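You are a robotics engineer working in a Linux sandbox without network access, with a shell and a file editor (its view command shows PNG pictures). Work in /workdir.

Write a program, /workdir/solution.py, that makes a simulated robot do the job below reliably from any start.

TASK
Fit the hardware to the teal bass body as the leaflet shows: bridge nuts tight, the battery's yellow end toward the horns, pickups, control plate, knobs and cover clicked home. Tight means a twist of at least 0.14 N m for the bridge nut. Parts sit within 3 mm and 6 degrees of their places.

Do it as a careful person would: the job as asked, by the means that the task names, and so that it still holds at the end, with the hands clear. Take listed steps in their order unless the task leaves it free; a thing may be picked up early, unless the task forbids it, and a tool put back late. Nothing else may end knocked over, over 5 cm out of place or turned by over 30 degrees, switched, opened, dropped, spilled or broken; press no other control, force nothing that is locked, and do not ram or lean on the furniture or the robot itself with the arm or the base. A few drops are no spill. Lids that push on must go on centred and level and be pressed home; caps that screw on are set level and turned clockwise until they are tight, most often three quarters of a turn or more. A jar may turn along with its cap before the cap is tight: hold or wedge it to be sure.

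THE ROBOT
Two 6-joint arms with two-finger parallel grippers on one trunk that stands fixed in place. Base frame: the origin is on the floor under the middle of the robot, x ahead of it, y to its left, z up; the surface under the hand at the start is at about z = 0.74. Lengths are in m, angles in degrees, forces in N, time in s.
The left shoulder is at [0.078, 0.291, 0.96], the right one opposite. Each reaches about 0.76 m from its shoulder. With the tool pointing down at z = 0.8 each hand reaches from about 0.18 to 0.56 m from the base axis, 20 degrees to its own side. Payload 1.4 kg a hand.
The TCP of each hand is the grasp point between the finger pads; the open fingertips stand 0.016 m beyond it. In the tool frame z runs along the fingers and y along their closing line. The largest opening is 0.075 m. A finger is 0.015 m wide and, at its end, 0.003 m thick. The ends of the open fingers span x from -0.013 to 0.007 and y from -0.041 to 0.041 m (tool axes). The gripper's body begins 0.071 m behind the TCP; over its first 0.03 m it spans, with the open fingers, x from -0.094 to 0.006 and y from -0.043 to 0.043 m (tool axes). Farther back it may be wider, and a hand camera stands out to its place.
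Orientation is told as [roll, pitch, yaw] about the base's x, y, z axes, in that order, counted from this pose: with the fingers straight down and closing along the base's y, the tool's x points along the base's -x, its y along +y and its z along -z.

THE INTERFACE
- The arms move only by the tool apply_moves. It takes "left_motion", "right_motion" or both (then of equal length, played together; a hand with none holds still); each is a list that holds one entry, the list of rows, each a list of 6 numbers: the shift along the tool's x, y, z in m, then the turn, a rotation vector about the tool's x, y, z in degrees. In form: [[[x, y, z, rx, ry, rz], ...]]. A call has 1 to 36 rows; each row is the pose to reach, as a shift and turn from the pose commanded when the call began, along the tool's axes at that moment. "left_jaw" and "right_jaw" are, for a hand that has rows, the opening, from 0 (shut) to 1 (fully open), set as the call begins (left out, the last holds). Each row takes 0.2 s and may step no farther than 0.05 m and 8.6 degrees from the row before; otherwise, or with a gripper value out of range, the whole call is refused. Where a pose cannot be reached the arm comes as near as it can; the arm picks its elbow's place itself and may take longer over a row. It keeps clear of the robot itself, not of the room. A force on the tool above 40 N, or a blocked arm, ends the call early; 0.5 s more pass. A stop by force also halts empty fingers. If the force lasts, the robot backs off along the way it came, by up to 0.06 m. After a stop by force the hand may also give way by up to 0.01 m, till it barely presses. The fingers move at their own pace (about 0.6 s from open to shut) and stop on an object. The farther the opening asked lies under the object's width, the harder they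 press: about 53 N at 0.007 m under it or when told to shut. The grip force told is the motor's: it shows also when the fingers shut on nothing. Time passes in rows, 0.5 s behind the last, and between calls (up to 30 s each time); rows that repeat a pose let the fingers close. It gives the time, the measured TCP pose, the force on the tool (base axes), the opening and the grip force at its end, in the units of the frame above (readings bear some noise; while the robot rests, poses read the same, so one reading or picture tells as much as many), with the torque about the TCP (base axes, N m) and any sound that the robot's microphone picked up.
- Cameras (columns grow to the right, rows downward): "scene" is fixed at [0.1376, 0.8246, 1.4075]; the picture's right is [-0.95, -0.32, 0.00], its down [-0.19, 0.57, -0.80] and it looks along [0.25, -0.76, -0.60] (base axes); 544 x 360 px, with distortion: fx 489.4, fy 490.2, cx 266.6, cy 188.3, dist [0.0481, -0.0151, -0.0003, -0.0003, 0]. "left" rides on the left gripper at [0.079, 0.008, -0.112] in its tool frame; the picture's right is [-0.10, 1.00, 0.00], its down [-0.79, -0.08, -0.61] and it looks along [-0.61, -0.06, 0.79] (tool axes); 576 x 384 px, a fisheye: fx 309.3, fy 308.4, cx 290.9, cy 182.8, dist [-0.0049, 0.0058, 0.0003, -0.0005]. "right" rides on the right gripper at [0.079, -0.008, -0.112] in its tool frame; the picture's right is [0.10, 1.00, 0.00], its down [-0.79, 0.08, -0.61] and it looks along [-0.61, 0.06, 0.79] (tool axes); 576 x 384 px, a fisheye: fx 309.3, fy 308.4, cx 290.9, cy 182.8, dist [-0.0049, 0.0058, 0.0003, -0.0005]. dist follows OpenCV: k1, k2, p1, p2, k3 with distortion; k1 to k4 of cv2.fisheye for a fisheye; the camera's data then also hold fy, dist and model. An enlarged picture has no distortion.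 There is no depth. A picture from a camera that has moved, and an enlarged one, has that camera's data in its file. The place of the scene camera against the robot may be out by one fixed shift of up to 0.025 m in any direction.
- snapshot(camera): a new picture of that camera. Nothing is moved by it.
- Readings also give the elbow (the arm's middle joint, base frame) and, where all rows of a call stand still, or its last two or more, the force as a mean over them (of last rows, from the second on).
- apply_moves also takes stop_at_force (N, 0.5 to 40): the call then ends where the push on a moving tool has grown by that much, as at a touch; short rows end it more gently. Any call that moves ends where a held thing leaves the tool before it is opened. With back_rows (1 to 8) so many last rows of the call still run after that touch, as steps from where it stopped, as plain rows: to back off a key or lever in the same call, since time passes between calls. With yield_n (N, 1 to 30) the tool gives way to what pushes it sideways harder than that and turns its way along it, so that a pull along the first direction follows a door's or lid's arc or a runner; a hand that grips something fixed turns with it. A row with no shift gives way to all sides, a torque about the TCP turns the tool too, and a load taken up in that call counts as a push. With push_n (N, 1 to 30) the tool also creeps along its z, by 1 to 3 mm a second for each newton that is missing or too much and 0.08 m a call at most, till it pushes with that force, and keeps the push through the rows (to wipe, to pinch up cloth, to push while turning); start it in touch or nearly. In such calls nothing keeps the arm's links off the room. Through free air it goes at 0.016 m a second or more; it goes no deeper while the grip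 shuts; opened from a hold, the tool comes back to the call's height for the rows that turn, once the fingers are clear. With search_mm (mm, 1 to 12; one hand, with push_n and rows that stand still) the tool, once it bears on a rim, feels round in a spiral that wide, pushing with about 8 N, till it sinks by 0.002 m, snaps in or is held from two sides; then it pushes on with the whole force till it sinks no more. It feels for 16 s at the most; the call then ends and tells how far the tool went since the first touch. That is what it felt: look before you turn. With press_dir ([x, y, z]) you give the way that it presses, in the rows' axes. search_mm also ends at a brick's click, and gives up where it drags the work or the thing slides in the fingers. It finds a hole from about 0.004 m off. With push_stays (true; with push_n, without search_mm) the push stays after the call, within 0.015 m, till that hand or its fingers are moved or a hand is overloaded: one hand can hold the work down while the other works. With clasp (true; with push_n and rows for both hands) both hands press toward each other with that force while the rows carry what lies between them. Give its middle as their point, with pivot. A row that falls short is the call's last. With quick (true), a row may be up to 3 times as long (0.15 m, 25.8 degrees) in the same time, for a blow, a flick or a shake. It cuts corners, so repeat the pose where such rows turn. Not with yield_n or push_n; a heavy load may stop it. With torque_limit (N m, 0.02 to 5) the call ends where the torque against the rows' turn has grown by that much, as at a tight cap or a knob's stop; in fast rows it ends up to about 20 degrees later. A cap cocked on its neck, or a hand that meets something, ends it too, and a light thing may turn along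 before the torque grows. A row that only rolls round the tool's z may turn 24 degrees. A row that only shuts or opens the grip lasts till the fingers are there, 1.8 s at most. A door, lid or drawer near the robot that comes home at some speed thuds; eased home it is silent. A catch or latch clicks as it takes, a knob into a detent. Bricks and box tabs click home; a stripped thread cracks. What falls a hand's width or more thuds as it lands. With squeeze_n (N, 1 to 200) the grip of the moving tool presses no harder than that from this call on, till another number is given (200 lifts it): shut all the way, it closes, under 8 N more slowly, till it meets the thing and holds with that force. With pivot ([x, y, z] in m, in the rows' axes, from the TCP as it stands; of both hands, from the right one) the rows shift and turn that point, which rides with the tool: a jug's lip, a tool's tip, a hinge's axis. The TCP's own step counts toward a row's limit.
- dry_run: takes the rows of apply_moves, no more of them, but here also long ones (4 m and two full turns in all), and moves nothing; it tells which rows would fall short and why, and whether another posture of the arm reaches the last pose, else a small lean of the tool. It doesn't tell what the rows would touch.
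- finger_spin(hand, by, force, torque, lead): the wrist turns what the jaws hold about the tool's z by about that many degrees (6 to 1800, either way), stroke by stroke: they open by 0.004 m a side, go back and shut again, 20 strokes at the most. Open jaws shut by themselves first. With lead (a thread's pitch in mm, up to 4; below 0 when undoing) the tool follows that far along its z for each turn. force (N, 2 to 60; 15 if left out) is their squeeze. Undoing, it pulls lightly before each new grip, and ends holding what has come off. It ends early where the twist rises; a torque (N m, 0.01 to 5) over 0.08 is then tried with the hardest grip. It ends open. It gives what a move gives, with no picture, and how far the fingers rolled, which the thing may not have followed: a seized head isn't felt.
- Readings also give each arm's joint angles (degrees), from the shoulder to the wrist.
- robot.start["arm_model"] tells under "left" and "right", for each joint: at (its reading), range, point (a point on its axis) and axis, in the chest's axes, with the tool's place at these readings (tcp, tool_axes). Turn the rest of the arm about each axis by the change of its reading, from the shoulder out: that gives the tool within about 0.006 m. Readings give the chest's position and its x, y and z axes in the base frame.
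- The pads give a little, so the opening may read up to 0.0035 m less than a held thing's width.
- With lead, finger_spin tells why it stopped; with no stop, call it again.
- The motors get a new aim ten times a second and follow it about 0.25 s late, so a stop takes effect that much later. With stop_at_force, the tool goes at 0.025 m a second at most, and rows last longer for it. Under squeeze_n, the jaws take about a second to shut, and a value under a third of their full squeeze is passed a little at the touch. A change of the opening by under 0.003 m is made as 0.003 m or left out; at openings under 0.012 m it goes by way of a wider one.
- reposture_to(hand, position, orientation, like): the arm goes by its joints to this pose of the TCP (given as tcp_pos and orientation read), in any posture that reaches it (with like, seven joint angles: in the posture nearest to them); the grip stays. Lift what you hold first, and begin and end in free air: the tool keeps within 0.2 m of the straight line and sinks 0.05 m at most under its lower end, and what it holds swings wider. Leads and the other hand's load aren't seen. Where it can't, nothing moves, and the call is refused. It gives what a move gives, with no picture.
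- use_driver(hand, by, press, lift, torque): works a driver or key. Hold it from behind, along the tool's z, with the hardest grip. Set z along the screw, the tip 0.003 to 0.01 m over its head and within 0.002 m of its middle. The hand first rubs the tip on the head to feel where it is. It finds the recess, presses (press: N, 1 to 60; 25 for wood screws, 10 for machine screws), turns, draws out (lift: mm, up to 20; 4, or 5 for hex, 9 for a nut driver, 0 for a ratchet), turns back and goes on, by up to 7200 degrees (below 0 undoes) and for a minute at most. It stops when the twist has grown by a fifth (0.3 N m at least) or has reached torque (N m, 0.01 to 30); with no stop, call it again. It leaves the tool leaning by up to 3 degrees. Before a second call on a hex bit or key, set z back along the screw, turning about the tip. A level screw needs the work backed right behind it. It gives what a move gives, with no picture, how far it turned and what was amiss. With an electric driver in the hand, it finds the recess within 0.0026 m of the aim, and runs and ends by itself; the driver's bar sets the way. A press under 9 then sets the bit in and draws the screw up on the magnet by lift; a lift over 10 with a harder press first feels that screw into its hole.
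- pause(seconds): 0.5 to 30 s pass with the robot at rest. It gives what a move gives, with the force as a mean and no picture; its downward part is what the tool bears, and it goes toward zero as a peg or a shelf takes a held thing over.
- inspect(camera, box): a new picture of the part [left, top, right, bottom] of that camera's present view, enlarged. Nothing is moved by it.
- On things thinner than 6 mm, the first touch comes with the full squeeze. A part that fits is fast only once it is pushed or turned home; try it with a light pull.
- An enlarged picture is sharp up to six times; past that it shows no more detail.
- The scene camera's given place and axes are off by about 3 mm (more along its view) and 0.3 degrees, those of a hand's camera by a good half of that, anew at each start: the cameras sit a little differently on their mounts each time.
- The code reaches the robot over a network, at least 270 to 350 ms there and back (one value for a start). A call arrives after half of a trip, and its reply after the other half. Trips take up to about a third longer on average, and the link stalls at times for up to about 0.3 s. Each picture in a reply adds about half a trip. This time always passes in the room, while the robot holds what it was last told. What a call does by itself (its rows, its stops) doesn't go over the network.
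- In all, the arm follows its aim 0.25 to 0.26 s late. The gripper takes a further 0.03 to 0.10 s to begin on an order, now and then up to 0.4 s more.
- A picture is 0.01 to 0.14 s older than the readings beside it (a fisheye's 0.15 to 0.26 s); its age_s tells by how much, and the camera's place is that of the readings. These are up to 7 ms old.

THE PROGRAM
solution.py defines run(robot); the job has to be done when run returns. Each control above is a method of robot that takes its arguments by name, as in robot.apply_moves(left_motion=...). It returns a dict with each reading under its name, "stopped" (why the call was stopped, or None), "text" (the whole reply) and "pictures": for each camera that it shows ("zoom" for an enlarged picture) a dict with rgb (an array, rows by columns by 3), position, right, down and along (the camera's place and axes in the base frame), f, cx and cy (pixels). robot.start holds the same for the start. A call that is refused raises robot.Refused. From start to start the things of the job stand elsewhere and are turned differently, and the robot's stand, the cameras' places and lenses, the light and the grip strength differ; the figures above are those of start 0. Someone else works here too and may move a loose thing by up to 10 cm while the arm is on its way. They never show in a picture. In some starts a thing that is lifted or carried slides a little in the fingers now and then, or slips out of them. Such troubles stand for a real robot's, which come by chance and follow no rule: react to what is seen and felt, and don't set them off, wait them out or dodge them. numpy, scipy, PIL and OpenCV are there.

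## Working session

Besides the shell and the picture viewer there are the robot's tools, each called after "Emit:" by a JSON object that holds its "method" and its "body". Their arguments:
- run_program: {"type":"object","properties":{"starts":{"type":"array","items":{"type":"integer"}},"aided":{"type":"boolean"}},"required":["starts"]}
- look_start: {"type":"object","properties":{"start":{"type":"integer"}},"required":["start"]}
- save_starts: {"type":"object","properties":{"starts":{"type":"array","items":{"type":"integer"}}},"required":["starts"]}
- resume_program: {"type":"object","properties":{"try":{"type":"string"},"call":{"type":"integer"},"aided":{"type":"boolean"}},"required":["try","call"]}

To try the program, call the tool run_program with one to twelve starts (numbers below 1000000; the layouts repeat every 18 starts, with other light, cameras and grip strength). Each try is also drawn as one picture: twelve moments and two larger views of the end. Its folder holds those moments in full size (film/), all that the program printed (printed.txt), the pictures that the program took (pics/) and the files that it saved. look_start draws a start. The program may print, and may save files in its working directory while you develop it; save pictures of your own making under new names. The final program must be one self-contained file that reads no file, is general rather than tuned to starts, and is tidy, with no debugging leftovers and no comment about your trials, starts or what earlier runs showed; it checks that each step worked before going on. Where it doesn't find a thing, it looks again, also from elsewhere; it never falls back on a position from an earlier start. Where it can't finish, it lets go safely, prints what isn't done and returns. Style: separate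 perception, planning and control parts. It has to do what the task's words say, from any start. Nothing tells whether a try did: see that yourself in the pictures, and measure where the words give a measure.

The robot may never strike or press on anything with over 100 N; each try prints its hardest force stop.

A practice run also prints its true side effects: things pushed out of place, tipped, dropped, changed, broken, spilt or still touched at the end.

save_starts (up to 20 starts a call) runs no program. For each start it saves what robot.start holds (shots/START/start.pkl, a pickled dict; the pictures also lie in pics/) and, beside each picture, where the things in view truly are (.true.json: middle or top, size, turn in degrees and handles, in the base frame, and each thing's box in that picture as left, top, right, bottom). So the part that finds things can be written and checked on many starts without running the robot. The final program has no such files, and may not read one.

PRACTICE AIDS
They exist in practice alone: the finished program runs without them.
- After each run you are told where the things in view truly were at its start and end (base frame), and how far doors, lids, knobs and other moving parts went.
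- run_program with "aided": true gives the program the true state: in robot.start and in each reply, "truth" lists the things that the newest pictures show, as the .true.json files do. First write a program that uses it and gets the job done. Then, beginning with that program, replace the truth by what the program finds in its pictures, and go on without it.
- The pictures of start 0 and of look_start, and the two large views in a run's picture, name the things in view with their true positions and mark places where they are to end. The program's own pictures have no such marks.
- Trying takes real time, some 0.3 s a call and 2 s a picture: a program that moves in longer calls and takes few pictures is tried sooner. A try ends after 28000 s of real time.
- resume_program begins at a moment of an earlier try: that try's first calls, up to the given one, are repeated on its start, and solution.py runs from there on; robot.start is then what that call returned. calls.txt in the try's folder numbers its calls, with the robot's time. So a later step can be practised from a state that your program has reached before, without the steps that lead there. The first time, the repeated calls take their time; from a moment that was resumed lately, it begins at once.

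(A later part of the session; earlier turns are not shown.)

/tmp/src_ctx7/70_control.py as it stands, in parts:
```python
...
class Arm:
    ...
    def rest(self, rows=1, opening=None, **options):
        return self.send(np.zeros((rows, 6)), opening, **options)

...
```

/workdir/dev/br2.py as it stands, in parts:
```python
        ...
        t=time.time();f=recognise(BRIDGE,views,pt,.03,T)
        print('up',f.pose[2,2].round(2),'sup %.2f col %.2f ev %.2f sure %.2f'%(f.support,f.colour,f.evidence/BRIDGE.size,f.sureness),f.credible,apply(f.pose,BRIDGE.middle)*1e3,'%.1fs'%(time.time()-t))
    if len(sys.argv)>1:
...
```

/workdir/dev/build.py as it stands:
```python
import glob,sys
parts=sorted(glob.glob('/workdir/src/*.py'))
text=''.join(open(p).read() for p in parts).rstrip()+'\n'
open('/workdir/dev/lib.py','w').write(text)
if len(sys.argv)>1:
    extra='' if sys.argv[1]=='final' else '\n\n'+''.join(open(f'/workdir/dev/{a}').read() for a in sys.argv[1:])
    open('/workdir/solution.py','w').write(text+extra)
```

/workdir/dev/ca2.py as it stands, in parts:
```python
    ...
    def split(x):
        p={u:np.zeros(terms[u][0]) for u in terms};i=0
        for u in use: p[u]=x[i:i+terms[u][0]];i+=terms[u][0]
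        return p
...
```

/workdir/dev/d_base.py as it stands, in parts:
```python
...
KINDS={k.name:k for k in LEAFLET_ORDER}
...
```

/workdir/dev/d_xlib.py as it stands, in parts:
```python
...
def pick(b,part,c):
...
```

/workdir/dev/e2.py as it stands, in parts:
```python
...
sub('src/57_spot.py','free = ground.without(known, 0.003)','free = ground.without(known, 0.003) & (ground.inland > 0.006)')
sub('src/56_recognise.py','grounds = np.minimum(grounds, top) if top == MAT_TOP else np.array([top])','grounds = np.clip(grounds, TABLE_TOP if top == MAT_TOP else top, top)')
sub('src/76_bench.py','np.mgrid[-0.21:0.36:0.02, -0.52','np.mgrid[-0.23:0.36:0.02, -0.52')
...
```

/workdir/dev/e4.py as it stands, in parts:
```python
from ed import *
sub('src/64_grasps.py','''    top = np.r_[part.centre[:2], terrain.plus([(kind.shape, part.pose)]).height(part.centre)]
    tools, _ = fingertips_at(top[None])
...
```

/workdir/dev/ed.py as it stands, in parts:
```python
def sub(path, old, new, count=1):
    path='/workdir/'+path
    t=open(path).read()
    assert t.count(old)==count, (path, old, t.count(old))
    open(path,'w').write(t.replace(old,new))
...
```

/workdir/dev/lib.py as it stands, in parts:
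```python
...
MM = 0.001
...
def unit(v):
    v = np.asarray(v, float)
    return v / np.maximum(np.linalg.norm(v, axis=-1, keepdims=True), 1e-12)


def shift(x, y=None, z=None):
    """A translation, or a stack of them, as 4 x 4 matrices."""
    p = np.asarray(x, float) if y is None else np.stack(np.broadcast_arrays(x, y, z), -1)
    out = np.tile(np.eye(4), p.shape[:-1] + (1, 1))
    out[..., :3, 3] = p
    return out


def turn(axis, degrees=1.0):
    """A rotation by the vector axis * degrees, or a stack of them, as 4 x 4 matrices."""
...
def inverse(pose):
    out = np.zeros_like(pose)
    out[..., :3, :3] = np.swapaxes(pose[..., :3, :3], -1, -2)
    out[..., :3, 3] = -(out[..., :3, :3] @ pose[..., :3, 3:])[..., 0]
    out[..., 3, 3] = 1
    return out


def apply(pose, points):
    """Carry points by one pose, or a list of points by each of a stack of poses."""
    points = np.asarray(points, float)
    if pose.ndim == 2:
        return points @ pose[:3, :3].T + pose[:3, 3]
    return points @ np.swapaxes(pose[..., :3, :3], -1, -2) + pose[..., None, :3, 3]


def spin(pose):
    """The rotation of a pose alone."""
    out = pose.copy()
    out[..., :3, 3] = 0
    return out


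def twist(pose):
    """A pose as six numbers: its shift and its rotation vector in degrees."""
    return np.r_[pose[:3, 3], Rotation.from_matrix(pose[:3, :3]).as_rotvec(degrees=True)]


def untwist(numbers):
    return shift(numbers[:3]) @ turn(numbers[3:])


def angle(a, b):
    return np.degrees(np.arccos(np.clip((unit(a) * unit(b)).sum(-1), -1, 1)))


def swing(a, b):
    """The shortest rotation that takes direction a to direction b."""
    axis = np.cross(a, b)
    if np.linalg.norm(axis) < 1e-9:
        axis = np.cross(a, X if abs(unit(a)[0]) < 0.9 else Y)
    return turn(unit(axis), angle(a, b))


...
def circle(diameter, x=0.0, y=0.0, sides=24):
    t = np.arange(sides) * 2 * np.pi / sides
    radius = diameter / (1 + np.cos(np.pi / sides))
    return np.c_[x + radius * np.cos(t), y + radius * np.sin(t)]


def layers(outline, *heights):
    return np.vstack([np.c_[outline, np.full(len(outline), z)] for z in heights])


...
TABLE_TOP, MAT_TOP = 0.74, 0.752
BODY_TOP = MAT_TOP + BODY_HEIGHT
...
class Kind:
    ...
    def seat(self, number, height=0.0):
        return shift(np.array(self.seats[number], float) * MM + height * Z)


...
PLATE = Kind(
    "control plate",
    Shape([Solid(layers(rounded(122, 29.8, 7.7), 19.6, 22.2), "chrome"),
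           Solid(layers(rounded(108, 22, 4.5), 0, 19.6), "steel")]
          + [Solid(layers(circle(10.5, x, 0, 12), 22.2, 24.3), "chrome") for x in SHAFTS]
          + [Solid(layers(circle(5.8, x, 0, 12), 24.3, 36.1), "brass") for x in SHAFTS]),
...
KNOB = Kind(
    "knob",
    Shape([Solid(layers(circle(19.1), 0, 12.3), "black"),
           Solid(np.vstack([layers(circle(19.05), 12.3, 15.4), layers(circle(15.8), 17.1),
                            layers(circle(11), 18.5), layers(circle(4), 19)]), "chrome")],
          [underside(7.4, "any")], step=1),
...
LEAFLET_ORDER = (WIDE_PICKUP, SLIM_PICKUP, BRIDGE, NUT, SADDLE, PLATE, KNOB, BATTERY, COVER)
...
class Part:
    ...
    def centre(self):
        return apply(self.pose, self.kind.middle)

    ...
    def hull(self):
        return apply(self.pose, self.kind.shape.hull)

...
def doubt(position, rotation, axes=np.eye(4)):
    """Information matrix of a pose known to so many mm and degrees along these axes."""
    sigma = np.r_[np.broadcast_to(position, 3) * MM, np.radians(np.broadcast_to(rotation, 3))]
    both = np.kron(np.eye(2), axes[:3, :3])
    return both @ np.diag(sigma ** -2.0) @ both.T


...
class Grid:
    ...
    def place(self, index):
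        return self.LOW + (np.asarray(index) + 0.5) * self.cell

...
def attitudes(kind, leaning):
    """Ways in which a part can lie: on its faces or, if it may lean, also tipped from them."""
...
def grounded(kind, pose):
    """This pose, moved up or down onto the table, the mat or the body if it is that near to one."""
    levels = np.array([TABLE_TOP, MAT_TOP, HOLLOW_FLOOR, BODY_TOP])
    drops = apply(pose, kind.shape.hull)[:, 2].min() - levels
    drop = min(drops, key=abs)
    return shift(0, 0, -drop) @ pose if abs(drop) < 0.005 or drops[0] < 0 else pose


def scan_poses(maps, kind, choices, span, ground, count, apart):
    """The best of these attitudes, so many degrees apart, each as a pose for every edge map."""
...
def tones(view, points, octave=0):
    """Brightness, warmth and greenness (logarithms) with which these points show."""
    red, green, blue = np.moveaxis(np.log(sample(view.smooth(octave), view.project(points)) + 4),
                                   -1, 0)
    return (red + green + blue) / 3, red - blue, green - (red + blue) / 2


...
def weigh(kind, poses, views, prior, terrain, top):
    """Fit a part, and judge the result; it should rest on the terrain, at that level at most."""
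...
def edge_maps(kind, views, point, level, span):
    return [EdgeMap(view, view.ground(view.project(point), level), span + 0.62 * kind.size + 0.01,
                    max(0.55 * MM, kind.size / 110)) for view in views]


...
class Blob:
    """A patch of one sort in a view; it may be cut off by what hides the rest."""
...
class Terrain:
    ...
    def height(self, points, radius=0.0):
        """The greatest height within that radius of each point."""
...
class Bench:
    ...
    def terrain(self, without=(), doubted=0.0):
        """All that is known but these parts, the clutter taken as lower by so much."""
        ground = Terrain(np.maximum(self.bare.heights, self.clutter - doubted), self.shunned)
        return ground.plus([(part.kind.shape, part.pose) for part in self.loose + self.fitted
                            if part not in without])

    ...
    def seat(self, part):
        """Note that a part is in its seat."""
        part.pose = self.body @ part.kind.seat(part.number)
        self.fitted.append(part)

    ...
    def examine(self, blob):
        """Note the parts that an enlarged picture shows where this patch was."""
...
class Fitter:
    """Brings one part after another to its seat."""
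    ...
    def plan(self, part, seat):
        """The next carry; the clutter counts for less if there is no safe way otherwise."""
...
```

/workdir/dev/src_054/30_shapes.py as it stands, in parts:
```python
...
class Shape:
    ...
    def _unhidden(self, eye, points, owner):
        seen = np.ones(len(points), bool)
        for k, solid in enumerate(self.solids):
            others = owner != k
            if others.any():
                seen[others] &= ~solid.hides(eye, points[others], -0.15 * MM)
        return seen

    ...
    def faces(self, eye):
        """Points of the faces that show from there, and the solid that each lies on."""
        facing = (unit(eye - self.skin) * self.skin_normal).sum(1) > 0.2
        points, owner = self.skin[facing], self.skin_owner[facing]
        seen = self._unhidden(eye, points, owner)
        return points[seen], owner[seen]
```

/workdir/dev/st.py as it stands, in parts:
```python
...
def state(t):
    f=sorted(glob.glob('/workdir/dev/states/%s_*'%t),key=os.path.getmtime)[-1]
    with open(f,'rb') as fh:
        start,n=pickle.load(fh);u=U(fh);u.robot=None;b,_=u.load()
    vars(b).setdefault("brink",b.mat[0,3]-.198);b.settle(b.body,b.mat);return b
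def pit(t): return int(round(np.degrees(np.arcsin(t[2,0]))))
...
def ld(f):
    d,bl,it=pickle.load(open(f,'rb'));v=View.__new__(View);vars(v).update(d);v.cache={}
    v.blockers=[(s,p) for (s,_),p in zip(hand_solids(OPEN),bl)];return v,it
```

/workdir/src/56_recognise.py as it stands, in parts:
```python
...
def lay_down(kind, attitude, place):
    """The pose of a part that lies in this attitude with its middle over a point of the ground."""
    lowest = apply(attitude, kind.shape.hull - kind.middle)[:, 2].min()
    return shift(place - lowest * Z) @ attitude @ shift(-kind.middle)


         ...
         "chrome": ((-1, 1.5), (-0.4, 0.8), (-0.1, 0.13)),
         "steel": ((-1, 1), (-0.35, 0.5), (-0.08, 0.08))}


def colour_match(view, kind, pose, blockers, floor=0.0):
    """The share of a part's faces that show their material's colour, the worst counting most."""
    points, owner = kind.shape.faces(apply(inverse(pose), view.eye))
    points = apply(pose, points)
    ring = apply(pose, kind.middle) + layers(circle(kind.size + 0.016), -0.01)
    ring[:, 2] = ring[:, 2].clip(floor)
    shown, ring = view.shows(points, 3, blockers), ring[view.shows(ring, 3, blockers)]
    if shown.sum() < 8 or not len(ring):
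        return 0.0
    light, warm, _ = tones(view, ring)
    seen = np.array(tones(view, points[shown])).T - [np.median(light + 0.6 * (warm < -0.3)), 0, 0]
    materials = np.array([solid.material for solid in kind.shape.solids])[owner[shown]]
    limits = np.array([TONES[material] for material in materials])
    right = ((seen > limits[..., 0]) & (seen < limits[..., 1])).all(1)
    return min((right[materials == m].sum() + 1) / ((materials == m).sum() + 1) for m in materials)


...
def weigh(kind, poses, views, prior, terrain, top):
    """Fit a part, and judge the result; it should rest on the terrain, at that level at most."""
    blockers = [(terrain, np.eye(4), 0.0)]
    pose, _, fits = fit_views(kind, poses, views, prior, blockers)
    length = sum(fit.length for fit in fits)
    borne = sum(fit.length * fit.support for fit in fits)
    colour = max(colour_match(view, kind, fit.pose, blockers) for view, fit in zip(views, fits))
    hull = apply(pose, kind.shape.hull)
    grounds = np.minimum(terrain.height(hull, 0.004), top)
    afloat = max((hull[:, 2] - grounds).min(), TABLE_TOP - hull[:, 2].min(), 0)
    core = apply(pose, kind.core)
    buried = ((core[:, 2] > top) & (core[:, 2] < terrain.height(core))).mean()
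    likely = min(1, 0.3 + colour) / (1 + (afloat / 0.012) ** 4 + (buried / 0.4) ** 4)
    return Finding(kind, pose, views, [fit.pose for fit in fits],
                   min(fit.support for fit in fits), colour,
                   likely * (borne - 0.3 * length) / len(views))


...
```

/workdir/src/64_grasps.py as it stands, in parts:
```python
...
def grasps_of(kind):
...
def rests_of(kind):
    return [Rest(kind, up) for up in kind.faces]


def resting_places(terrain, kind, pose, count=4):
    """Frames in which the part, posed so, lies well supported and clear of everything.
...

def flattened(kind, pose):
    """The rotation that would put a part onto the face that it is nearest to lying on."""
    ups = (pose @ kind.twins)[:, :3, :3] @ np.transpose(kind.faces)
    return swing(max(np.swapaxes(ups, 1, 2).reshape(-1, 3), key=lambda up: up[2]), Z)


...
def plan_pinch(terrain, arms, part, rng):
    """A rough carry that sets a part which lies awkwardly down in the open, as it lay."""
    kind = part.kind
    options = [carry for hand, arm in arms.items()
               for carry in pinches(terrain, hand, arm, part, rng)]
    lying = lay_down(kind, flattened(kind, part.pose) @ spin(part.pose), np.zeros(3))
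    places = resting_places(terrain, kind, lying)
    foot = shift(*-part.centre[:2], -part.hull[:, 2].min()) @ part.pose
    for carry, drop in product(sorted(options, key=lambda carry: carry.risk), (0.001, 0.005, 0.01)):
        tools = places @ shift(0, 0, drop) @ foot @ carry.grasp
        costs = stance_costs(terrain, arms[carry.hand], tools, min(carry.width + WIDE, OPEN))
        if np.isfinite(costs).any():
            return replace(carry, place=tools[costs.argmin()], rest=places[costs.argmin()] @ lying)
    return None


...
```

```bash
cd /workdir; export OMP_NUM_THREADS=1; python3 dev/build.py >/dev/null; cat > dev/kn1.py <<'E'
from st import *
cases=[('1104.9','057_start133',[73,79,108,142,145,158,163],(.402,-.086,.8015),0),('1439.1','057_start141',[96,99,112,114,134],(.347,-.02,.8015),180)]
for t,run,ns,c,tilt in cases:
    b=state(t);T=b.terrain([],1)
    for n in ns:
        v,_=ld(glob.glob(f'/workdir/runs/{run}/v_{n:03d}_*.pkl')[0])
        maps=edge_maps(KNOB,[v],np.array(c),BODY_TOP+.012,.015)
        for tl in (0,180,90):
            ch=[a for a in attitudes(KNOB,False) if abs(angle(a[:3,2],Z)-tl)<5]
            f=max((weigh(KNOB,p,[v],doubt((10,10,3),(1,1,8)),T,BODY_TOP) for p in scan_poses(maps,KNOB,ch,.015,BODY_TOP,2,12)),key=lambda f:f.evidence)
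            print(run[-3:],n,tl,'TRUE' if tl==tilt else '    ','sup %.2f col %.2f ev %.2f'%(f.support,f.colour,f.evidence/KNOB.size),(apply(f.pose,KNOB.middle)*1e3).round())
            if tl==tilt:
                pose=f.poses[0];sh=KNOB.shape;eye=apply(inverse(pose),v.eye);ray=unit(eye-sh.skin);fac=(ray*sh.skin_normal).sum(1)>.2
                P=apply(pose,sh.skin[fac]);N=sh.skin_normal[fac]@pose[:3,:3].T;R=unit(v.eye-P);M=2*(R*N).sum(1,keepdims=True)*N-R
                ring=apply(pose,KNOB.middle)+layers(circle(KNOB.size+.016),-.01);l,w,g=tones(v,ring);print('     ring',np.median([l,w,g],1))
                S=np.array(tones(v,P)).T-[np.median(l),0,0]
                for o in (0,1):
                    for dn in (0,1):
                        k=(sh.skin_owner[fac]==o)&((M[:,2]<0)==dn)
                        if k.sum(): print('     ',['black','chrome'][o],['up','down'][dn],k.sum(),*np.percentile(S[k],[15,50,85],axis=0).T)
E
cd dev; PYTHONPATH=. python3 kn1.py
```

```text
Traceback (most recent call last):
  File "/workdir/dev/kn1.py", line 1, in <module>
    from st import *
  File "/workdir/dev/st.py", line 2, in <module>
    from util import *
  File "/workdir/dev/util.py", line 1, in <module>
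    import pickle,json,cv2,numpy as np,time
ModuleNotFoundError: No module named 'cv2'
```

```bash
cd /workdir; export OMP_NUM_THREADS=1; echo $PYTHONPATH; python3 dev/kn1.py
```

```text
133 73 0 TRUE sup 0.69 col 0.04 ev 0.44 [400. -87. 801.]
     ring [ 4.56 -0.49  0.16]
      black down 26 [-1.51 -1.35 -1.19] [-0.73 -0.63 -0.54] [0.22 0.28 0.34]
      chrome up 29 [0.04 0.4  0.9 ] [-0.31 -0.08  0.04] [-0.03  0.    0.05]
      chrome down 17 [-0.46 -0.08  0.1 ] [-0.73 -0.08  0.03] [0.05 0.07 0.27]
133 73 180      sup 0.44 col 0.11 ev 0.24 [401. -89. 799.]
133 73 90      sup 0.33 col 0.24 ev 0.05 [401. -89. 801.]
133 79 0 TRUE sup 0.79 col 0.03 ev 0.55 [401. -86. 801.]
     ring [ 4.88 -0.41  0.09]
      black down 28 [-1.76 -1.62 -1.41] [-0.72 -0.62 -0.55] [0.22 0.27 0.33]
      chrome up 29 [-0.19  0.17  0.68] [-0.32 -0.11  0.01] [-0.05 -0.    0.04]
      chrome down 17 [-0.74 -0.24 -0.16] [-0.78 -0.27 -0.07] [0.03 0.07 0.29]
133 79 180      sup 0.44 col 0.12 ev 0.26 [399. -90. 804.]
133 79 90      sup 0.38 col 0.26 ev 0.15 [401. -86. 799.]
133 108 0 TRUE sup 0.69 col 0.04 ev 0.44 [399. -86. 801.]
     ring [ 4.79 -0.4   0.11]
      black down 25 [-1.74 -1.59 -1.4 ] [-0.76 -0.64 -0.55] [0.24 0.28 0.35]
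      chrome up 31 [-0.19  0.15  0.51] [-0.26 -0.07  0.  ] [-0.02 -0.    0.04]
      chrome down 13 [-0.73 -0.2  -0.04] [-0.79 -0.2  -0.09] [0.03 0.07 0.32]
133 108 180      sup 0.42 col 0.14 ev 0.23 [397. -87. 801.]
133 108 90      sup 0.33 col 0.30 ev 0.08 [399. -86. 802.]
133 142 0 TRUE sup 0.68 col 0.03 ev 0.43 [401. -85. 801.]
     ring [ 4.26 -0.66  0.23]
      black down 28 [-1.43 -1.28 -1.  ] [-0.72 -0.56 -0.45] [0.25 0.31 0.36]
      chrome up 30 [0.05 0.43 1.  ] [-0.19 -0.05 -0.01] [-0.02 -0.    0.04]
      chrome down 15 [-0.39  0.14  0.39] [-0.64 -0.14 -0.07] [0.04 0.07 0.28]
133 142 180      sup 0.40 col 0.12 ev 0.19 [399. -85. 798.]
133 142 90      sup 0.31 col 0.24 ev 0.02 [401. -85. 797.]
133 145 0 TRUE sup 0.72 col 0.04 ev 0.48 [402. -86. 801.]
     ring [ 4.54 -0.55  0.18]
      black down 25 [-1.54 -1.46 -1.15] [-0.65 -0.58 -0.5 ] [0.22 0.28 0.33]
      chrome up 31 [0.07 0.43 0.87] [-0.25 -0.08 -0.04] [-0.03 -0.    0.04]
      chrome down 13 [-0.45 -0.12  0.2 ] [-0.73 -0.22 -0.07] [0.03 0.1  0.27]
133 145 180      sup 0.45 col 0.12 ev 0.28 [400. -85. 799.]
133 145 90      sup 0.31 col 0.26 ev 0.02 [397. -85. 805.]
133 158 0 TRUE sup 0.67 col 0.04 ev 0.43 [399. -87. 801.]
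     ring [ 4.36 -0.48  0.17]
      black down 24 [-1.38 -1.25 -1.09] [-0.74 -0.64 -0.56] [0.23 0.3  0.35]
      chrome up 29 [0.24 0.53 1.01] [-0.2  -0.07  0.02] [-0.03  0.01  0.03]
      chrome down 16 [-0.35  0.23  0.31] [-0.79 -0.16  0.  ] [0.03 0.07 0.31]
133 158 180      sup 0.43 col 0.11 ev 0.23 [398. -89. 801.]
133 158 90      sup 0.33 col 0.27 ev 0.05 [399. -88. 799.]
133 163 0 TRUE sup 0.75 col 0.03 ev 0.51 [401. -86. 802.]
     ring [ 4.87 -0.35  0.08]
      black down 29 [-1.7  -1.61 -1.35] [-0.55 -0.45 -0.36] [0.2  0.23 0.29]
      chrome up 30 [-0.17  0.21  0.57] [-0.31 -0.09 -0.01] [-0.03 -0.01  0.04]
      chrome down 16 [-0.73 -0.45 -0.19] [-0.76 -0.36 -0.11] [0.05 0.14 0.29]
133 163 180      sup 0.44 col 0.00 ev 0.15 [400. -87. 790.]
133 163 90      sup 0.43 col 0.28 ev 0.25 [400. -87. 800.]
141 96 0      sup 0.68 col 0.24 ev 0.52 [353. -27. 792.]
141 96 180 TRUE sup 0.59 col 0.12 ev 0.54 [346. -23. 799.]
     ring [ 5.03 -0.31  0.05]
      black up 33 [-1.78 -0.23 -0.19] [-0.11 -0.1   0.12] [-0.03 -0.02  0.03]
      black down 32 [-1.95 -1.68 -1.23] [-0.76 -0.63 -0.35] [0.16 0.28 0.35]
      chrome down 7 [-1.15 -1.05 -0.91] [-0.86 -0.8  -0.74] [0.29 0.34 0.37]
141 96 90      sup 0.36 col 0.24 ev 0.11 [345. -22. 801.]
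141 99 0      sup 0.62 col 0.00 ev 0.33 [343. -15. 795.]
141 99 180 TRUE sup 0.69 col 0.11 ev 0.69 [344. -21. 800.]
     ring [ 4.75 -0.46  0.13]
      black up 33 [-1.46 -0.73 -0.65] [-0.11 -0.08  0.14] [-0.03 -0.01  0.04]
      black down 27 [-1.34 -1.22 -0.98] [-0.5  -0.27 -0.02] [0.07 0.15 0.23]
      chrome down 8 [-0.64 -0.57 -0.52] [-0.66 -0.64 -0.6 ] [0.25 0.27 0.28]
141 99 90      sup 0.39 col 0.03 ev 0.10 [343. -22. 801.]
141 112 0      sup 0.69 col 0.00 ev 0.29 [350. -30. 793.]
141 112 180 TRUE sup 0.57 col 0.11 ev 0.49 [346. -24. 800.]
     ring [ 4.96 -0.24  0.06]
      black up 33 [-1.67 -0.22 -0.17] [-0.12 -0.11  0.12] [-0.03 -0.02  0.03]
      black down 28 [-1.93 -1.67 -1.35] [-0.69 -0.66 -0.44] [0.25 0.3  0.35]
      chrome down 8 [-1.13 -1.02 -0.88] [-0.76 -0.75 -0.7 ] [0.28 0.33 0.35]
141 112 90      sup 0.33 col 0.25 ev 0.06 [346. -23. 799.]
141 114 0      sup 0.66 col 0.00 ev 0.27 [351. -15. 794.]
141 114 180 TRUE sup 0.65 col 0.12 ev 0.66 [345. -20. 801.]
     ring [ 5.17 -0.28  0.03]
      black up 33 [-1.84 -0.55 -0.52] [-0.14 -0.13  0.12] [-0.03 -0.02  0.04]
      black down 27 [-1.89 -1.68 -1.44] [-0.56 -0.16  0.01] [0.08 0.13 0.25]
      chrome down 7 [-1.28 -1.18 -1.02] [-0.61 -0.47 -0.39] [0.18 0.21 0.26]
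141 114 90      sup 0.39 col 0.29 ev 0.17 [345. -20. 800.]
141 134 0      sup 0.62 col 0.03 ev 0.35 [346. -27. 797.]
141 134 180 TRUE sup 0.57 col 0.12 ev 0.49 [346. -22. 801.]
     ring [ 4.48 -0.5   0.16]
      black up 33 [-1.16 -0.25 -0.04] [-0.15 -0.13  0.09] [-0.03 -0.03  0.02]
      black down 27 [-1.26 -1.09 -0.8 ] [-0.83 -0.7  -0.64] [0.25 0.29 0.37]
      chrome down 7 [-0.44 -0.22 -0.13] [-0.87 -0.86 -0.82] [0.3  0.33 0.35]
141 134 90      sup 0.33 col 0.19 ev 0.04 [347. -21. 802.]
```

```bash
cd /workdir; export OMP_NUM_THREADS=1
grep -n "\.faces(" src/*.py; cat > dev/e181.py <<'E'
from ed import *
sub('src/30_shapes.py','''        """Points of the faces that show from there, and the solid that each lies on."""
        facing = (unit(eye - self.skin) * self.skin_normal).sum(1) > 0.2
        points, owner = self.skin[facing], self.skin_owner[facing]
        seen = self._unhidden(eye, points, owner)
        return points[seen], owner[seen]
''','''        """Points of the faces that show from there, the solid of each, and where it mirrors."""
        sight = unit(eye - self.skin)
        facing = (sight * self.skin_normal).sum(1, keepdims=True)
        seen = (facing[:, 0] > 0.2) & self._unhidden(eye, self.skin, self.skin_owner)
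        return self.skin[seen], self.skin_owner[seen], (2 * facing * self.skin_normal - sight)[seen]
''')
sub('src/56_recognise.py','''(-0.08, 0.08))}

''','''(-0.08, 0.08))}
TEAL_TINT = np.array([-1.0, -0.7, 0.28])

''')
sub('src/56_recognise.py','''def colour_match(view, kind, pose, blockers, floor=0.0):
    """The share of a part's faces that show their material's colour, the worst counting most."""
    points, owner = kind.shape.faces(apply(inverse(pose), view.eye))
''','''def colour_match(view, kind, pose, blockers, floor=0.0, on_teal=False):
    """The share of a part's faces that show their material's colour, the worst counting most.

    Faces that mirror a teal ground may take on its tint.
    """
    points, owner, mirrored = kind.shape.faces(apply(inverse(pose), view.eye))
''')
sub('src/56_recognise.py','''    right = ((seen > limits[..., 0]) & (seen < limits[..., 1])).all(1)
''','''    tints = np.outer(on_teal & (mirrored[shown] @ pose[2, :3] < 0), TEAL_TINT)
    seen = np.array([seen - share * tints for share in (0, 0.5, 1)])
    right = ((seen > limits[..., 0]) & (seen < limits[..., 1])).all(2).any(0)
''')
sub('src/56_recognise.py','''    colour = max(colour_match(view, kind, fit.pose, blockers) for view, fit in zip(views, fits))
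''','''    colour = max(colour_match(view, kind, fit.pose, blockers, on_teal=top > BODY_TOP - MM)
                 for view, fit in zip(views, fits))
''')
sub('src/64_grasps.py','''def flattened(kind, pose):
    """The rotation that would put a part onto the face that it is nearest to lying on."""
    ups = (pose @ kind.twins)[:, :3, :3] @ np.transpose(kind.faces)
''','''def flattened(kind, pose, faces=None):
    """The rotation that would put a part onto the face that it is nearest to lying on."""
    ups = (pose @ kind.twins)[:, :3, :3] @ np.transpose(faces or kind.faces)
''')
sub('src/64_grasps.py','''    """A rough carry that sets a part which lies awkwardly down in the open, as it lay."""
''','''    """A rough carry that sets a part which lies awkwardly down in the open, as it lay.

    From a face on which it cannot be gripped, it is tipped so that it rolls onto the next.
    """
''')
sub('src/64_grasps.py','''    lying = lay_down(kind, flattened(kind, part.pose) @ spin(part.pose), np.zeros(3))
    places = resting_places(terrain, kind, lying)
    foot = shift(*-part.centre[:2], -part.hull[:, 2].min()) @ part.pose
''','''    roll = flattened(kind, part.pose, [up for up, rest in zip(kind.faces, rests_of(kind))
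                                       if np.isfinite(rest.take_cost).any()])
    share = 0.0 if np.allclose(roll, flattened(kind, part.pose)) else 0.5
    foot, lying = (lay_down(kind, attitude @ spin(part.pose), np.zeros(3))
                   for attitude in (untwist(share * twist(roll)), roll))
    places = resting_places(terrain, kind, lying)
''')
E
cd dev; PYTHONPATH=.:$PYTHONPATH python3 e181.py; cd ..; python3 dev/build.py; python3 dev/names.py; python3 dev/kn1.py | grep -v "^     "; cat > dev/pl9.py <<'E'
from st import *
for k in LEAFLET_ORDER: print(k.name,[(int(np.isfinite(r.take_cost).sum()),round(float((r.take_cost+grasps_of(k).cost).min()),1)) for r in rests_of(k)])
E
python3 dev/pl9.py
```

```text
src/56_recognise.py:153:    points, owner = kind.shape.faces(apply(inverse(pose), view.eye))
undefined {}
unused []
unused attrs []
long []
133 73 0 TRUE sup 0.69 col 0.96 ev 1.32 [400. -87. 801.]
133 73 180      sup 0.44 col 0.78 ev 0.59 [401. -89. 799.]
133 73 90      sup 0.33 col 0.68 ev 0.09 [401. -89. 801.]
133 79 0 TRUE sup 0.79 col 0.98 ev 1.64 [401. -86. 801.]
133 79 180      sup 0.44 col 0.12 ev 0.26 [399. -90. 804.]
133 79 90      sup 0.38 col 0.53 ev 0.22 [401. -86. 799.]
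133 108 0 TRUE sup 0.69 col 1.00 ev 1.30 [399. -86. 801.]
133 108 180      sup 0.42 col 0.81 ev 0.52 [397. -87. 801.]
133 108 90      sup 0.33 col 0.80 ev 0.13 [399. -86. 802.]
133 142 0 TRUE sup 0.68 col 0.97 ev 1.30 [401. -85. 801.]
133 142 180      sup 0.40 col 0.38 ev 0.30 [399. -85. 798.]
133 142 90      sup 0.31 col 0.61 ev 0.04 [401. -85. 797.]
133 145 0 TRUE sup 0.72 col 0.98 ev 1.41 [402. -86. 801.]
133 145 180      sup 0.45 col 0.62 ev 0.61 [400. -85. 799.]
133 145 90      sup 0.31 col 0.74 ev 0.03 [397. -85. 805.]
133 158 0 TRUE sup 0.67 col 0.96 ev 1.27 [399. -87. 801.]
133 158 180      sup 0.43 col 0.22 ev 0.29 [398. -89. 801.]
133 158 90      sup 0.33 col 0.75 ev 0.09 [399. -88. 799.]
133 163 0 TRUE sup 0.75 col 0.98 ev 1.53 [401. -86. 802.]
133 163 180      sup 0.44 col 0.00 ev 0.15 [400. -87. 790.]
133 163 90      sup 0.43 col 0.50 ev 0.34 [400. -87. 800.]
141 96 0      sup 0.68 col 0.82 ev 0.95 [353. -27. 792.]
141 96 180 TRUE sup 0.59 col 1.00 ev 1.27 [346. -23. 799.]
141 96 90      sup 0.36 col 0.51 ev 0.16 [345. -22. 801.]
141 99 0      sup 0.62 col 0.00 ev 0.33 [343. -15. 795.]
141 99 180 TRUE sup 0.69 col 1.00 ev 1.68 [344. -21. 800.]
141 99 90      sup 0.39 col 0.47 ev 0.24 [343. -22. 801.]
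141 112 0      sup 0.69 col 0.00 ev 0.29 [350. -30. 793.]
141 112 180 TRUE sup 0.57 col 1.00 ev 1.20 [346. -24. 800.]
141 112 90      sup 0.33 col 0.56 ev 0.09 [346. -23. 799.]
141 114 0      sup 0.66 col 0.00 ev 0.27 [351. -15. 794.]
141 114 180 TRUE sup 0.65 col 1.00 ev 1.56 [345. -20. 801.]
141 114 90      sup 0.39 col 0.74 ev 0.29 [345. -20. 800.]
141 134 0      sup 0.62 col 0.79 ev 1.06 [346. -27. 797.]
141 134 180 TRUE sup 0.57 col 1.00 ev 1.16 [346. -22. 801.]
141 134 90      sup 0.33 col 0.92 ev 0.08 [347. -21. 802.]
wide pickup [(404, 0.4), (270, 0.4), (400, 0.4), (1449, 0.4)]
slim pickup [(404, 0.4), (270, 0.4), (232, 0.7), (1453, 0.4)]
bridge [(78, 1.1), (62, 1.1)]
bridge nut [(248, 1.4), (106, 1.8), (1764, 0.8)]
saddle [(594, 0.8), (442, 0.8), (472, 0.8), (600, 0.9)]
control plate [(132, 0.7), (88, 1.4), (0, inf)]
knob [(120, 1.1), (194, 0.9), (1200, 1.1)]
battery [(644, 0.5), (276, 0.7), (408, 0.4)]
battery cover [(164, 1.0), (164, 1.0), (588, 0.5)]
```

```bash
cd /workdir; export OMP_NUM_THREADS=1; cat > dev/ex9.py <<'E'
from st import *
import re,time,types
for run in sys.argv[1:]:
    fs=sorted(glob.glob(f'/workdir/runs/{run}/v_*_ex.pkl'));k=0;t=None;cur=None;fum=False
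    for l in open(f'/workdir/runs/{run}/log.txt'):
        if l.startswith('CHECKPOINT'): t=l.split()[-1];fum=False
        if l.startswith('=='): cur=KINDS[l[3:].rsplit(' ',1)[0]]
        if 'FUMBLE' in l: fum=True
        m=re.match(r'  exam (\w+) \((\S+) (\S+) (\S+)\) (\d+) (.*)',l)
        if m:
            f=fs[k];k+=1
            if m[4]!='800' or cur is None: continue
            b=state(t);v,_=ld(f);b.look_at=lambda *a,**k:types.SimpleNamespace(enlarge=lambda *a:v)
            b.missing=lambda *a:1;x=list(b.loose);t0=time.time()
            b.examine(Blob(m[1],np.array([float(m[i]) for i in(2,3,4)])/1e3,int(m[5])/1e3,False))
            new=['%s %s T%d s%.2f'%(p.kind.name,(p.centre*1e3).round(),angle(p.pose[:3,2],Z),p.support) for p in b.loose if p not in x]
            print(run[-3:],os.path.basename(f)[2:5],cur.name,m[2],m[3],'old',m[6],'new',new,'%.0fs'%(time.time()-t0),flush=True)
E
(timeout 500 python3 dev/ex9.py 057_start133 057_start129 057_start126 057_start128 057_start132 057_start134 > /tmp/e1.txt 2>&1 &) ; timeout 500 python3 dev/ex9.py 057_start141 057_start127 057_start131 057_start137 057_start138 057_start140 > /tmp/e2.txt 2>&1; sleep 5; wc -l /tmp/e1.txt /tmp/e2.txt; grep -hv "old \[\] new \[\]" /tmp/e1.txt /tmp/e2.txt | cut -c1-200
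```

```text
  121 /tmp/e1.txt
  130 /tmp/e2.txt
  251 total
133 036 slim pickup 377 -39 old ['slim pickup (375 -44 813) T83 s0.53'] new ['slim pickup [375. -44. 813.] T83 s0.53'] 15s
133 053 control plate 328 -9 old ['control plate (308 -15 820) T0 s0.79'] new ['control plate [308. -15. 820.] T0 s0.79'] 3s
133 073 knob 403 -88 old [] new ['knob [400. -87. 802.] T0 s0.69'] 1s
133 078 knob 391 -123 old [] new ['knob [400. -86. 802.] T0 s0.72'] 1s
133 079 knob 402 -86 old [] new ['knob [401. -86. 802.] T0 s0.79'] 1s
133 081 knob 392 -97 old [] new ['knob [399. -87. 796.] T0 s0.54'] 23s
133 108 knob 401 -87 old [] new ['knob [399. -86. 802.] T0 s0.70'] 4s
133 109 knob 377 -107 old [] new ['knob [400. -86. 802.] T0 s0.75'] 2s
133 112 knob 400 -89 old [] new ['knob [401. -87. 802.] T0 s0.75'] 3s
133 142 knob 399 -89 old [] new ['knob [401. -85. 802.] T0 s0.69'] 1s
133 145 knob 402 -87 old [] new ['knob [402. -86. 802.] T0 s0.72'] 1s
133 146 knob 407 -75 old [] new ['knob [402. -87. 802.] T0 s0.71'] 1s
133 147 knob 396 -99 old [] new ['knob [402. -88. 802.] T0 s0.72'] 12s
133 158 knob 401 -87 old [] new ['knob [399. -87. 802.] T0 s0.68'] 1s
133 163 knob 400 -89 old ['knob (405 -83 799) T29 s0.32'] new ['knob [401. -86. 802.] T1 s0.75'] 11s
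133 187 battery 364 -15 old [] new ['saddle [368. -27. 808.] T177 s0.54'] 8s
133 188 battery 348 -17 old ['battery (356 -15 805) T0 s0.62'] new ['battery [356. -15. 805.] T0 s0.62'] 13s
133 202 battery cover 424 -23 old ['battery cover (423 -18 798) T0 s0.78'] new ['battery cover [423. -18. 798.] T0 s0.78'] 8s
129 067 control plate 361 -2 old ['control plate (355 -1 806) T130 s0.59'] new ['control plate [355.  -1. 806.] T130 s0.59'] 13s
129 140 battery 503 33 old ['battery (501 25 805) T0 s0.66'] new ['battery [501.  25. 805.] T0 s0.66'] 1s
129 160 battery cover 569 41 old ['battery cover (533 31 803) T13 s0.73'] new ['battery cover [533.  31. 803.] T13 s0.73'] 8s
126 047 bridge 433 206 old ['bridge (432 214 798) T0 s0.80'] new ['bridge [432. 214. 798.] T0 s0.80'] 16s
126 059 bridge nut 374 194 old ['bridge nut (375 196 799) T179 s0.68'] new ['bridge nut [375. 196. 799.] T179 s0.68'] 10s
126 163 saddle 481 211 old ['saddle (478 209 802) T2 s0.59'] new ['saddle [478. 209. 802.] T2 s0.59'] 1s
128 082 bridge nut 294 145 old ['bridge nut (294 138 802) T42 s0.61'] new ['bridge nut [294. 138. 802.] T42 s0.61'] 18s
128 111 saddle 308 173 old ['saddle (312 165 799) T89 s0.54'] new ['saddle [312. 165. 799.] T89 s0.54'] 0s
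132 045 bridge 322 -98 old ['bridge (321 -104 809) T28 s0.83'] new ['bridge [ 321. -104.  809.] T28 s0.83'] 12s
132 058 bridge nut 356 31 old ['bridge nut (356 32 799) T2 s0.54'] new ['bridge nut [356.  32. 799.] T2 s0.54'] 1s
132 084 saddle 328 -43 old [] new ['saddle [327. -43. 800.] T89 s0.60'] 3s
132 088 saddle 327 -44 old [] new ['saddle [328. -42. 800.] T90 s0.62'] 5s
134 053 bridge 406 46 old ['bridge (393 47 798) T0 s0.69'] new ['bridge [393.  47. 798.] T0 s0.69'] 31s
134 066 bridge nut 366 62 old ['bridge nut (368 64 799) T1 s0.56'] new ['bridge nut [368.  64. 799.] T1 s0.56'] 1s
134 094 saddle 392 68 old ['saddle (393 73 802) T3 s0.52'] new ['saddle [393.  73. 802.] T3 s0.52'] 0s
134 119 saddle 283 -73 old [] new ['knob [299. -88. 804.] T67 s0.45'] 3s
141 035 slim pickup 382 -31 old [] new ['control plate [368. -19. 817.] T161 s0.50'] 11s
141 036 slim pickup 383 -12 old [] new ['battery cover [381.  -5. 808.] T89 s0.53'] 20s
141 038 slim pickup 385 -12 old ['slim pickup (379 -19 808) T0 s0.76'] new ['slim pickup [379. -19. 808.] T0 s0.76', 'knob [368. -50. 807.] T90 s0.52'] 9s
141 060 control plate 229 61 old ['control plate (239 48 807) T78 s0.59'] new ['control plate [239.  48. 807.] T78 s0.59'] 10s
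141 096 knob 342 -20 old [] new ['knob [346. -23. 802.] T178 s0.59'] 1s
141 099 knob 347 -20 old [] new ['knob [344. -21. 802.] T178 s0.69'] 1s
141 113 knob 364 -3 old [] new ['knob [346. -20. 802.] T179 s0.71'] 2s
141 114 knob 349 -19 old [] new ['knob [346. -20. 802.] T179 s0.66'] 4s
141 191 battery cover 426 18 old ['battery cover (436 39 809) T25 s0.56'] new ['battery cover [436.  39. 809.] T25 s0.56'] 13s
127 031 wide pickup 490 -135 old ['wide pickup (498 -149 808) T0 s0.77'] new ['wide pickup [ 498. -149.  808.] T0 s0.77'] 15s
127 058 control plate 410 -179 old ['control plate (408 -182 811) T0 s0.71'] new ['control plate [ 408. -182.  811.] T0 s0.71'] 22s
127 081 knob 409 -123 old [] new ['knob [ 433. -135.  802.] T87 s0.79'] 10s
127 082 knob 435 -136 old [] new ['knob [ 433. -135.  802.] T87 s0.79'] 5s
127 087 knob 424 -111 old [] new ['knob [ 434. -135.  802.] T87 s0.81'] 7s
127 112 knob 480 -121 old [] new ['knob [ 433. -135.  802.] T87 s0.81'] 12s
127 113 knob 436 -139 old [] new ['knob [ 434. -135.  802.] T87 s0.78'] 3s
127 123 knob 435 -135 old [] new ['knob [ 433. -135.  802.] T87 s0.78'] 1s
127 125 knob 453 -124 old ['knob (434 -136 802) T88 s0.68'] new ['knob [ 434. -136.  802.] T88 s0.68'] 1s
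131 027 wide pickup 479 -77 old ['wide pickup (470 -57 808) T0 s0.85'] new ['wide pickup [470. -57. 808.] T0 s0.85'] 22s
131 060 control plate 393 83 old ['control plate (377 75 812) T153 s0.59'] new ['control plate [373.  76. 810.] T16 s0.72'] 42s
137 147 battery cover 531 30 old ['battery cover (558 19 811) T161 s0.49'] new ['battery cover [558.  19. 811.] T161 s0.49'] 7s
138 061 bridge nut 388 202 old ['bridge nut (388 201 799) T1 s0.72'] new ['bridge nut [388. 201. 799.] T1 s0.72'] 6s
138 136 saddle 447 207 old ['saddle (444 208 799) T89 s0.74'] new ['saddle [444. 208. 799.] T89 s0.74'] 0s
140 048 bridge 354 104 old ['bridge (353 110 798) T0 s0.79'] new ['bridge [353. 110. 798.] T0 s0.79'] 4s
```

```bash
cd /workdir; export OMP_NUM_THREADS=1; cat > dev/pl10.py <<'E'
from st import *
import time
rng=np.random.default_rng(1)
for t in sys.argv[1:]:
    b=state(t);f=Fitter(b);pl=[p for p in b.loose if p.kind is PLATE][0]
    for trial in range(4):
        T=b.terrain([pl],1)
        while True:
            at=apply(b.body,np.array([rng.uniform(-.3,.2),rng.uniform(-.25,.2),0]));at[2]=T.height(at)
            pl.pose=lay_down(PLATE,turn(Z,rng.uniform(0,360))@swing(PLATE.faces[2],Z),at)
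            if min(abs(at[2]-MAT_TOP),abs(at[2]-BODY_TOP))<.001 and np.abs(T.height(apply(pl.pose,PLATE.shape.skin),.003)-at[2]).max()<.002: break
        s=[(at*1e3).round()];t0=time.time()
        for step in range(6):
            c=f.plan(pl,b.body@PLATE.seat(0))
            if c is None or isinstance(c,Drag): s.append(type(c).__name__);break
            pose=c.place@inverse(c.grasp)
            s.append('R'*c.rough+'%d>%d/%d w%d side %d>%d low %.1f'%(pit(c.pick),pit(c.place),angle(pose[:3,2],Z),c.width*1e3,np.degrees(np.arcsin(c.pick[2,1])),np.degrees(np.arcsin(c.place[2,1])),apply(pose,PLATE.shape.hull)[:,2].min()*1e3))
            if c.rest is None: s.append('ok');break
            pl.pose=grounded(PLATE,shift(*rng.normal(0,.002,2),0)@c.rest@turn(rng.normal(0,[.4,.4,2])))
        print(t,trial,*s,'%.0fs'%(time.time()-t0),flush=True)
E
python3 dev/pl10.py 922.5 780.2 > /tmp/e1.txt & python3 dev/pl10.py 784.7 > /tmp/e2.txt; wait; cat /tmp/e1.txt /tmp/e2.txt
```

```text
922.5 0 [413. 131. 792.] R-13>-12/104 w34 side 0>-25 low 762.0 7>7/78 w22 side -11>-11 low 792.0 -56>23/0 w45 side -4>0 low 772.4 ok 9s
922.5 1 [610. 233. 752.] R-28>-25/104 w35 side 0>26 low 797.0 7>7/78 w22 side 11>11 low 752.0 -57>23/0 w45 side 0>0 low 772.4 ok 4s
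922.5 2 [636. 205. 752.] R-29>-36/104 w45 side -9>-31 low 802.0 -41>38/0 w45 side 1>0 low 772.4 ok 7s
922.5 3 [ 516. -109.  792.] R-19>-16/104 w35 side 0>25 low 757.0 7>7/78 w22 side 11>11 low 752.0 -56>23/0 w45 side 2>0 low 772.4 ok 7s
780.2 0 [224. 263. 752.] R3>2/104 w34 side 0>-26 low 753.0 2>7/78 w22 side -10>-11 low 792.0 -57>23/0 w45 side 1>0 low 772.4 ok 8s
780.2 1 [ 197. -192.  752.] R-42>-46/104 w46 side -11>-32 low 757.0 -11>-7/78 w22 side -12>-11 low 792.0 -56>22/0 w45 side 3>0 low 772.4 ok 20s
780.2 2 [ 268. -220.  752.] R8>7/104 w35 side 4>30 low 753.0 -5>0/78 w22 side 10>11 low 792.0 -55>23/0 w45 side 0>0 low 772.4 ok 9s
780.2 3 [347.  88. 792.] R-6>-5/104 w34 side 1>-24 low 802.0 34>-45/0 w45 side 0>0 low 752.0 8>7/0 w29 side 0>0 low 772.4 ok 12s
784.7 0 [ 230. -198.  752.] R1>16/104 w54 side 5>25 low 757.0 -41>38/0 w45 side 0>0 low 792.0 8>7/0 w29 side 0>0 low 772.4 ok 13s
784.7 1 [463. 244. 752.] R-6>-6/104 w34 side 0>-25 low 762.0 7>7/78 w22 side -11>-11 low 792.0 -57>23/0 w45 side 0>0 low 772.4 ok 7s
784.7 2 [509. 234. 752.] R-8>-8/104 w34 side 0>26 low 753.0 7>7/78 w22 side 11>11 low 792.0 -57>23/0 w45 side 0>0 low 772.4 ok 5s
784.7 3 [535. 206. 752.] R-29>-33/104 w42 side -8>-32 low 757.0 9>7/78 w22 side -11>-11 low 792.0 -56>23/0 w45 side 0>0 low 772.4 ok 9s
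```

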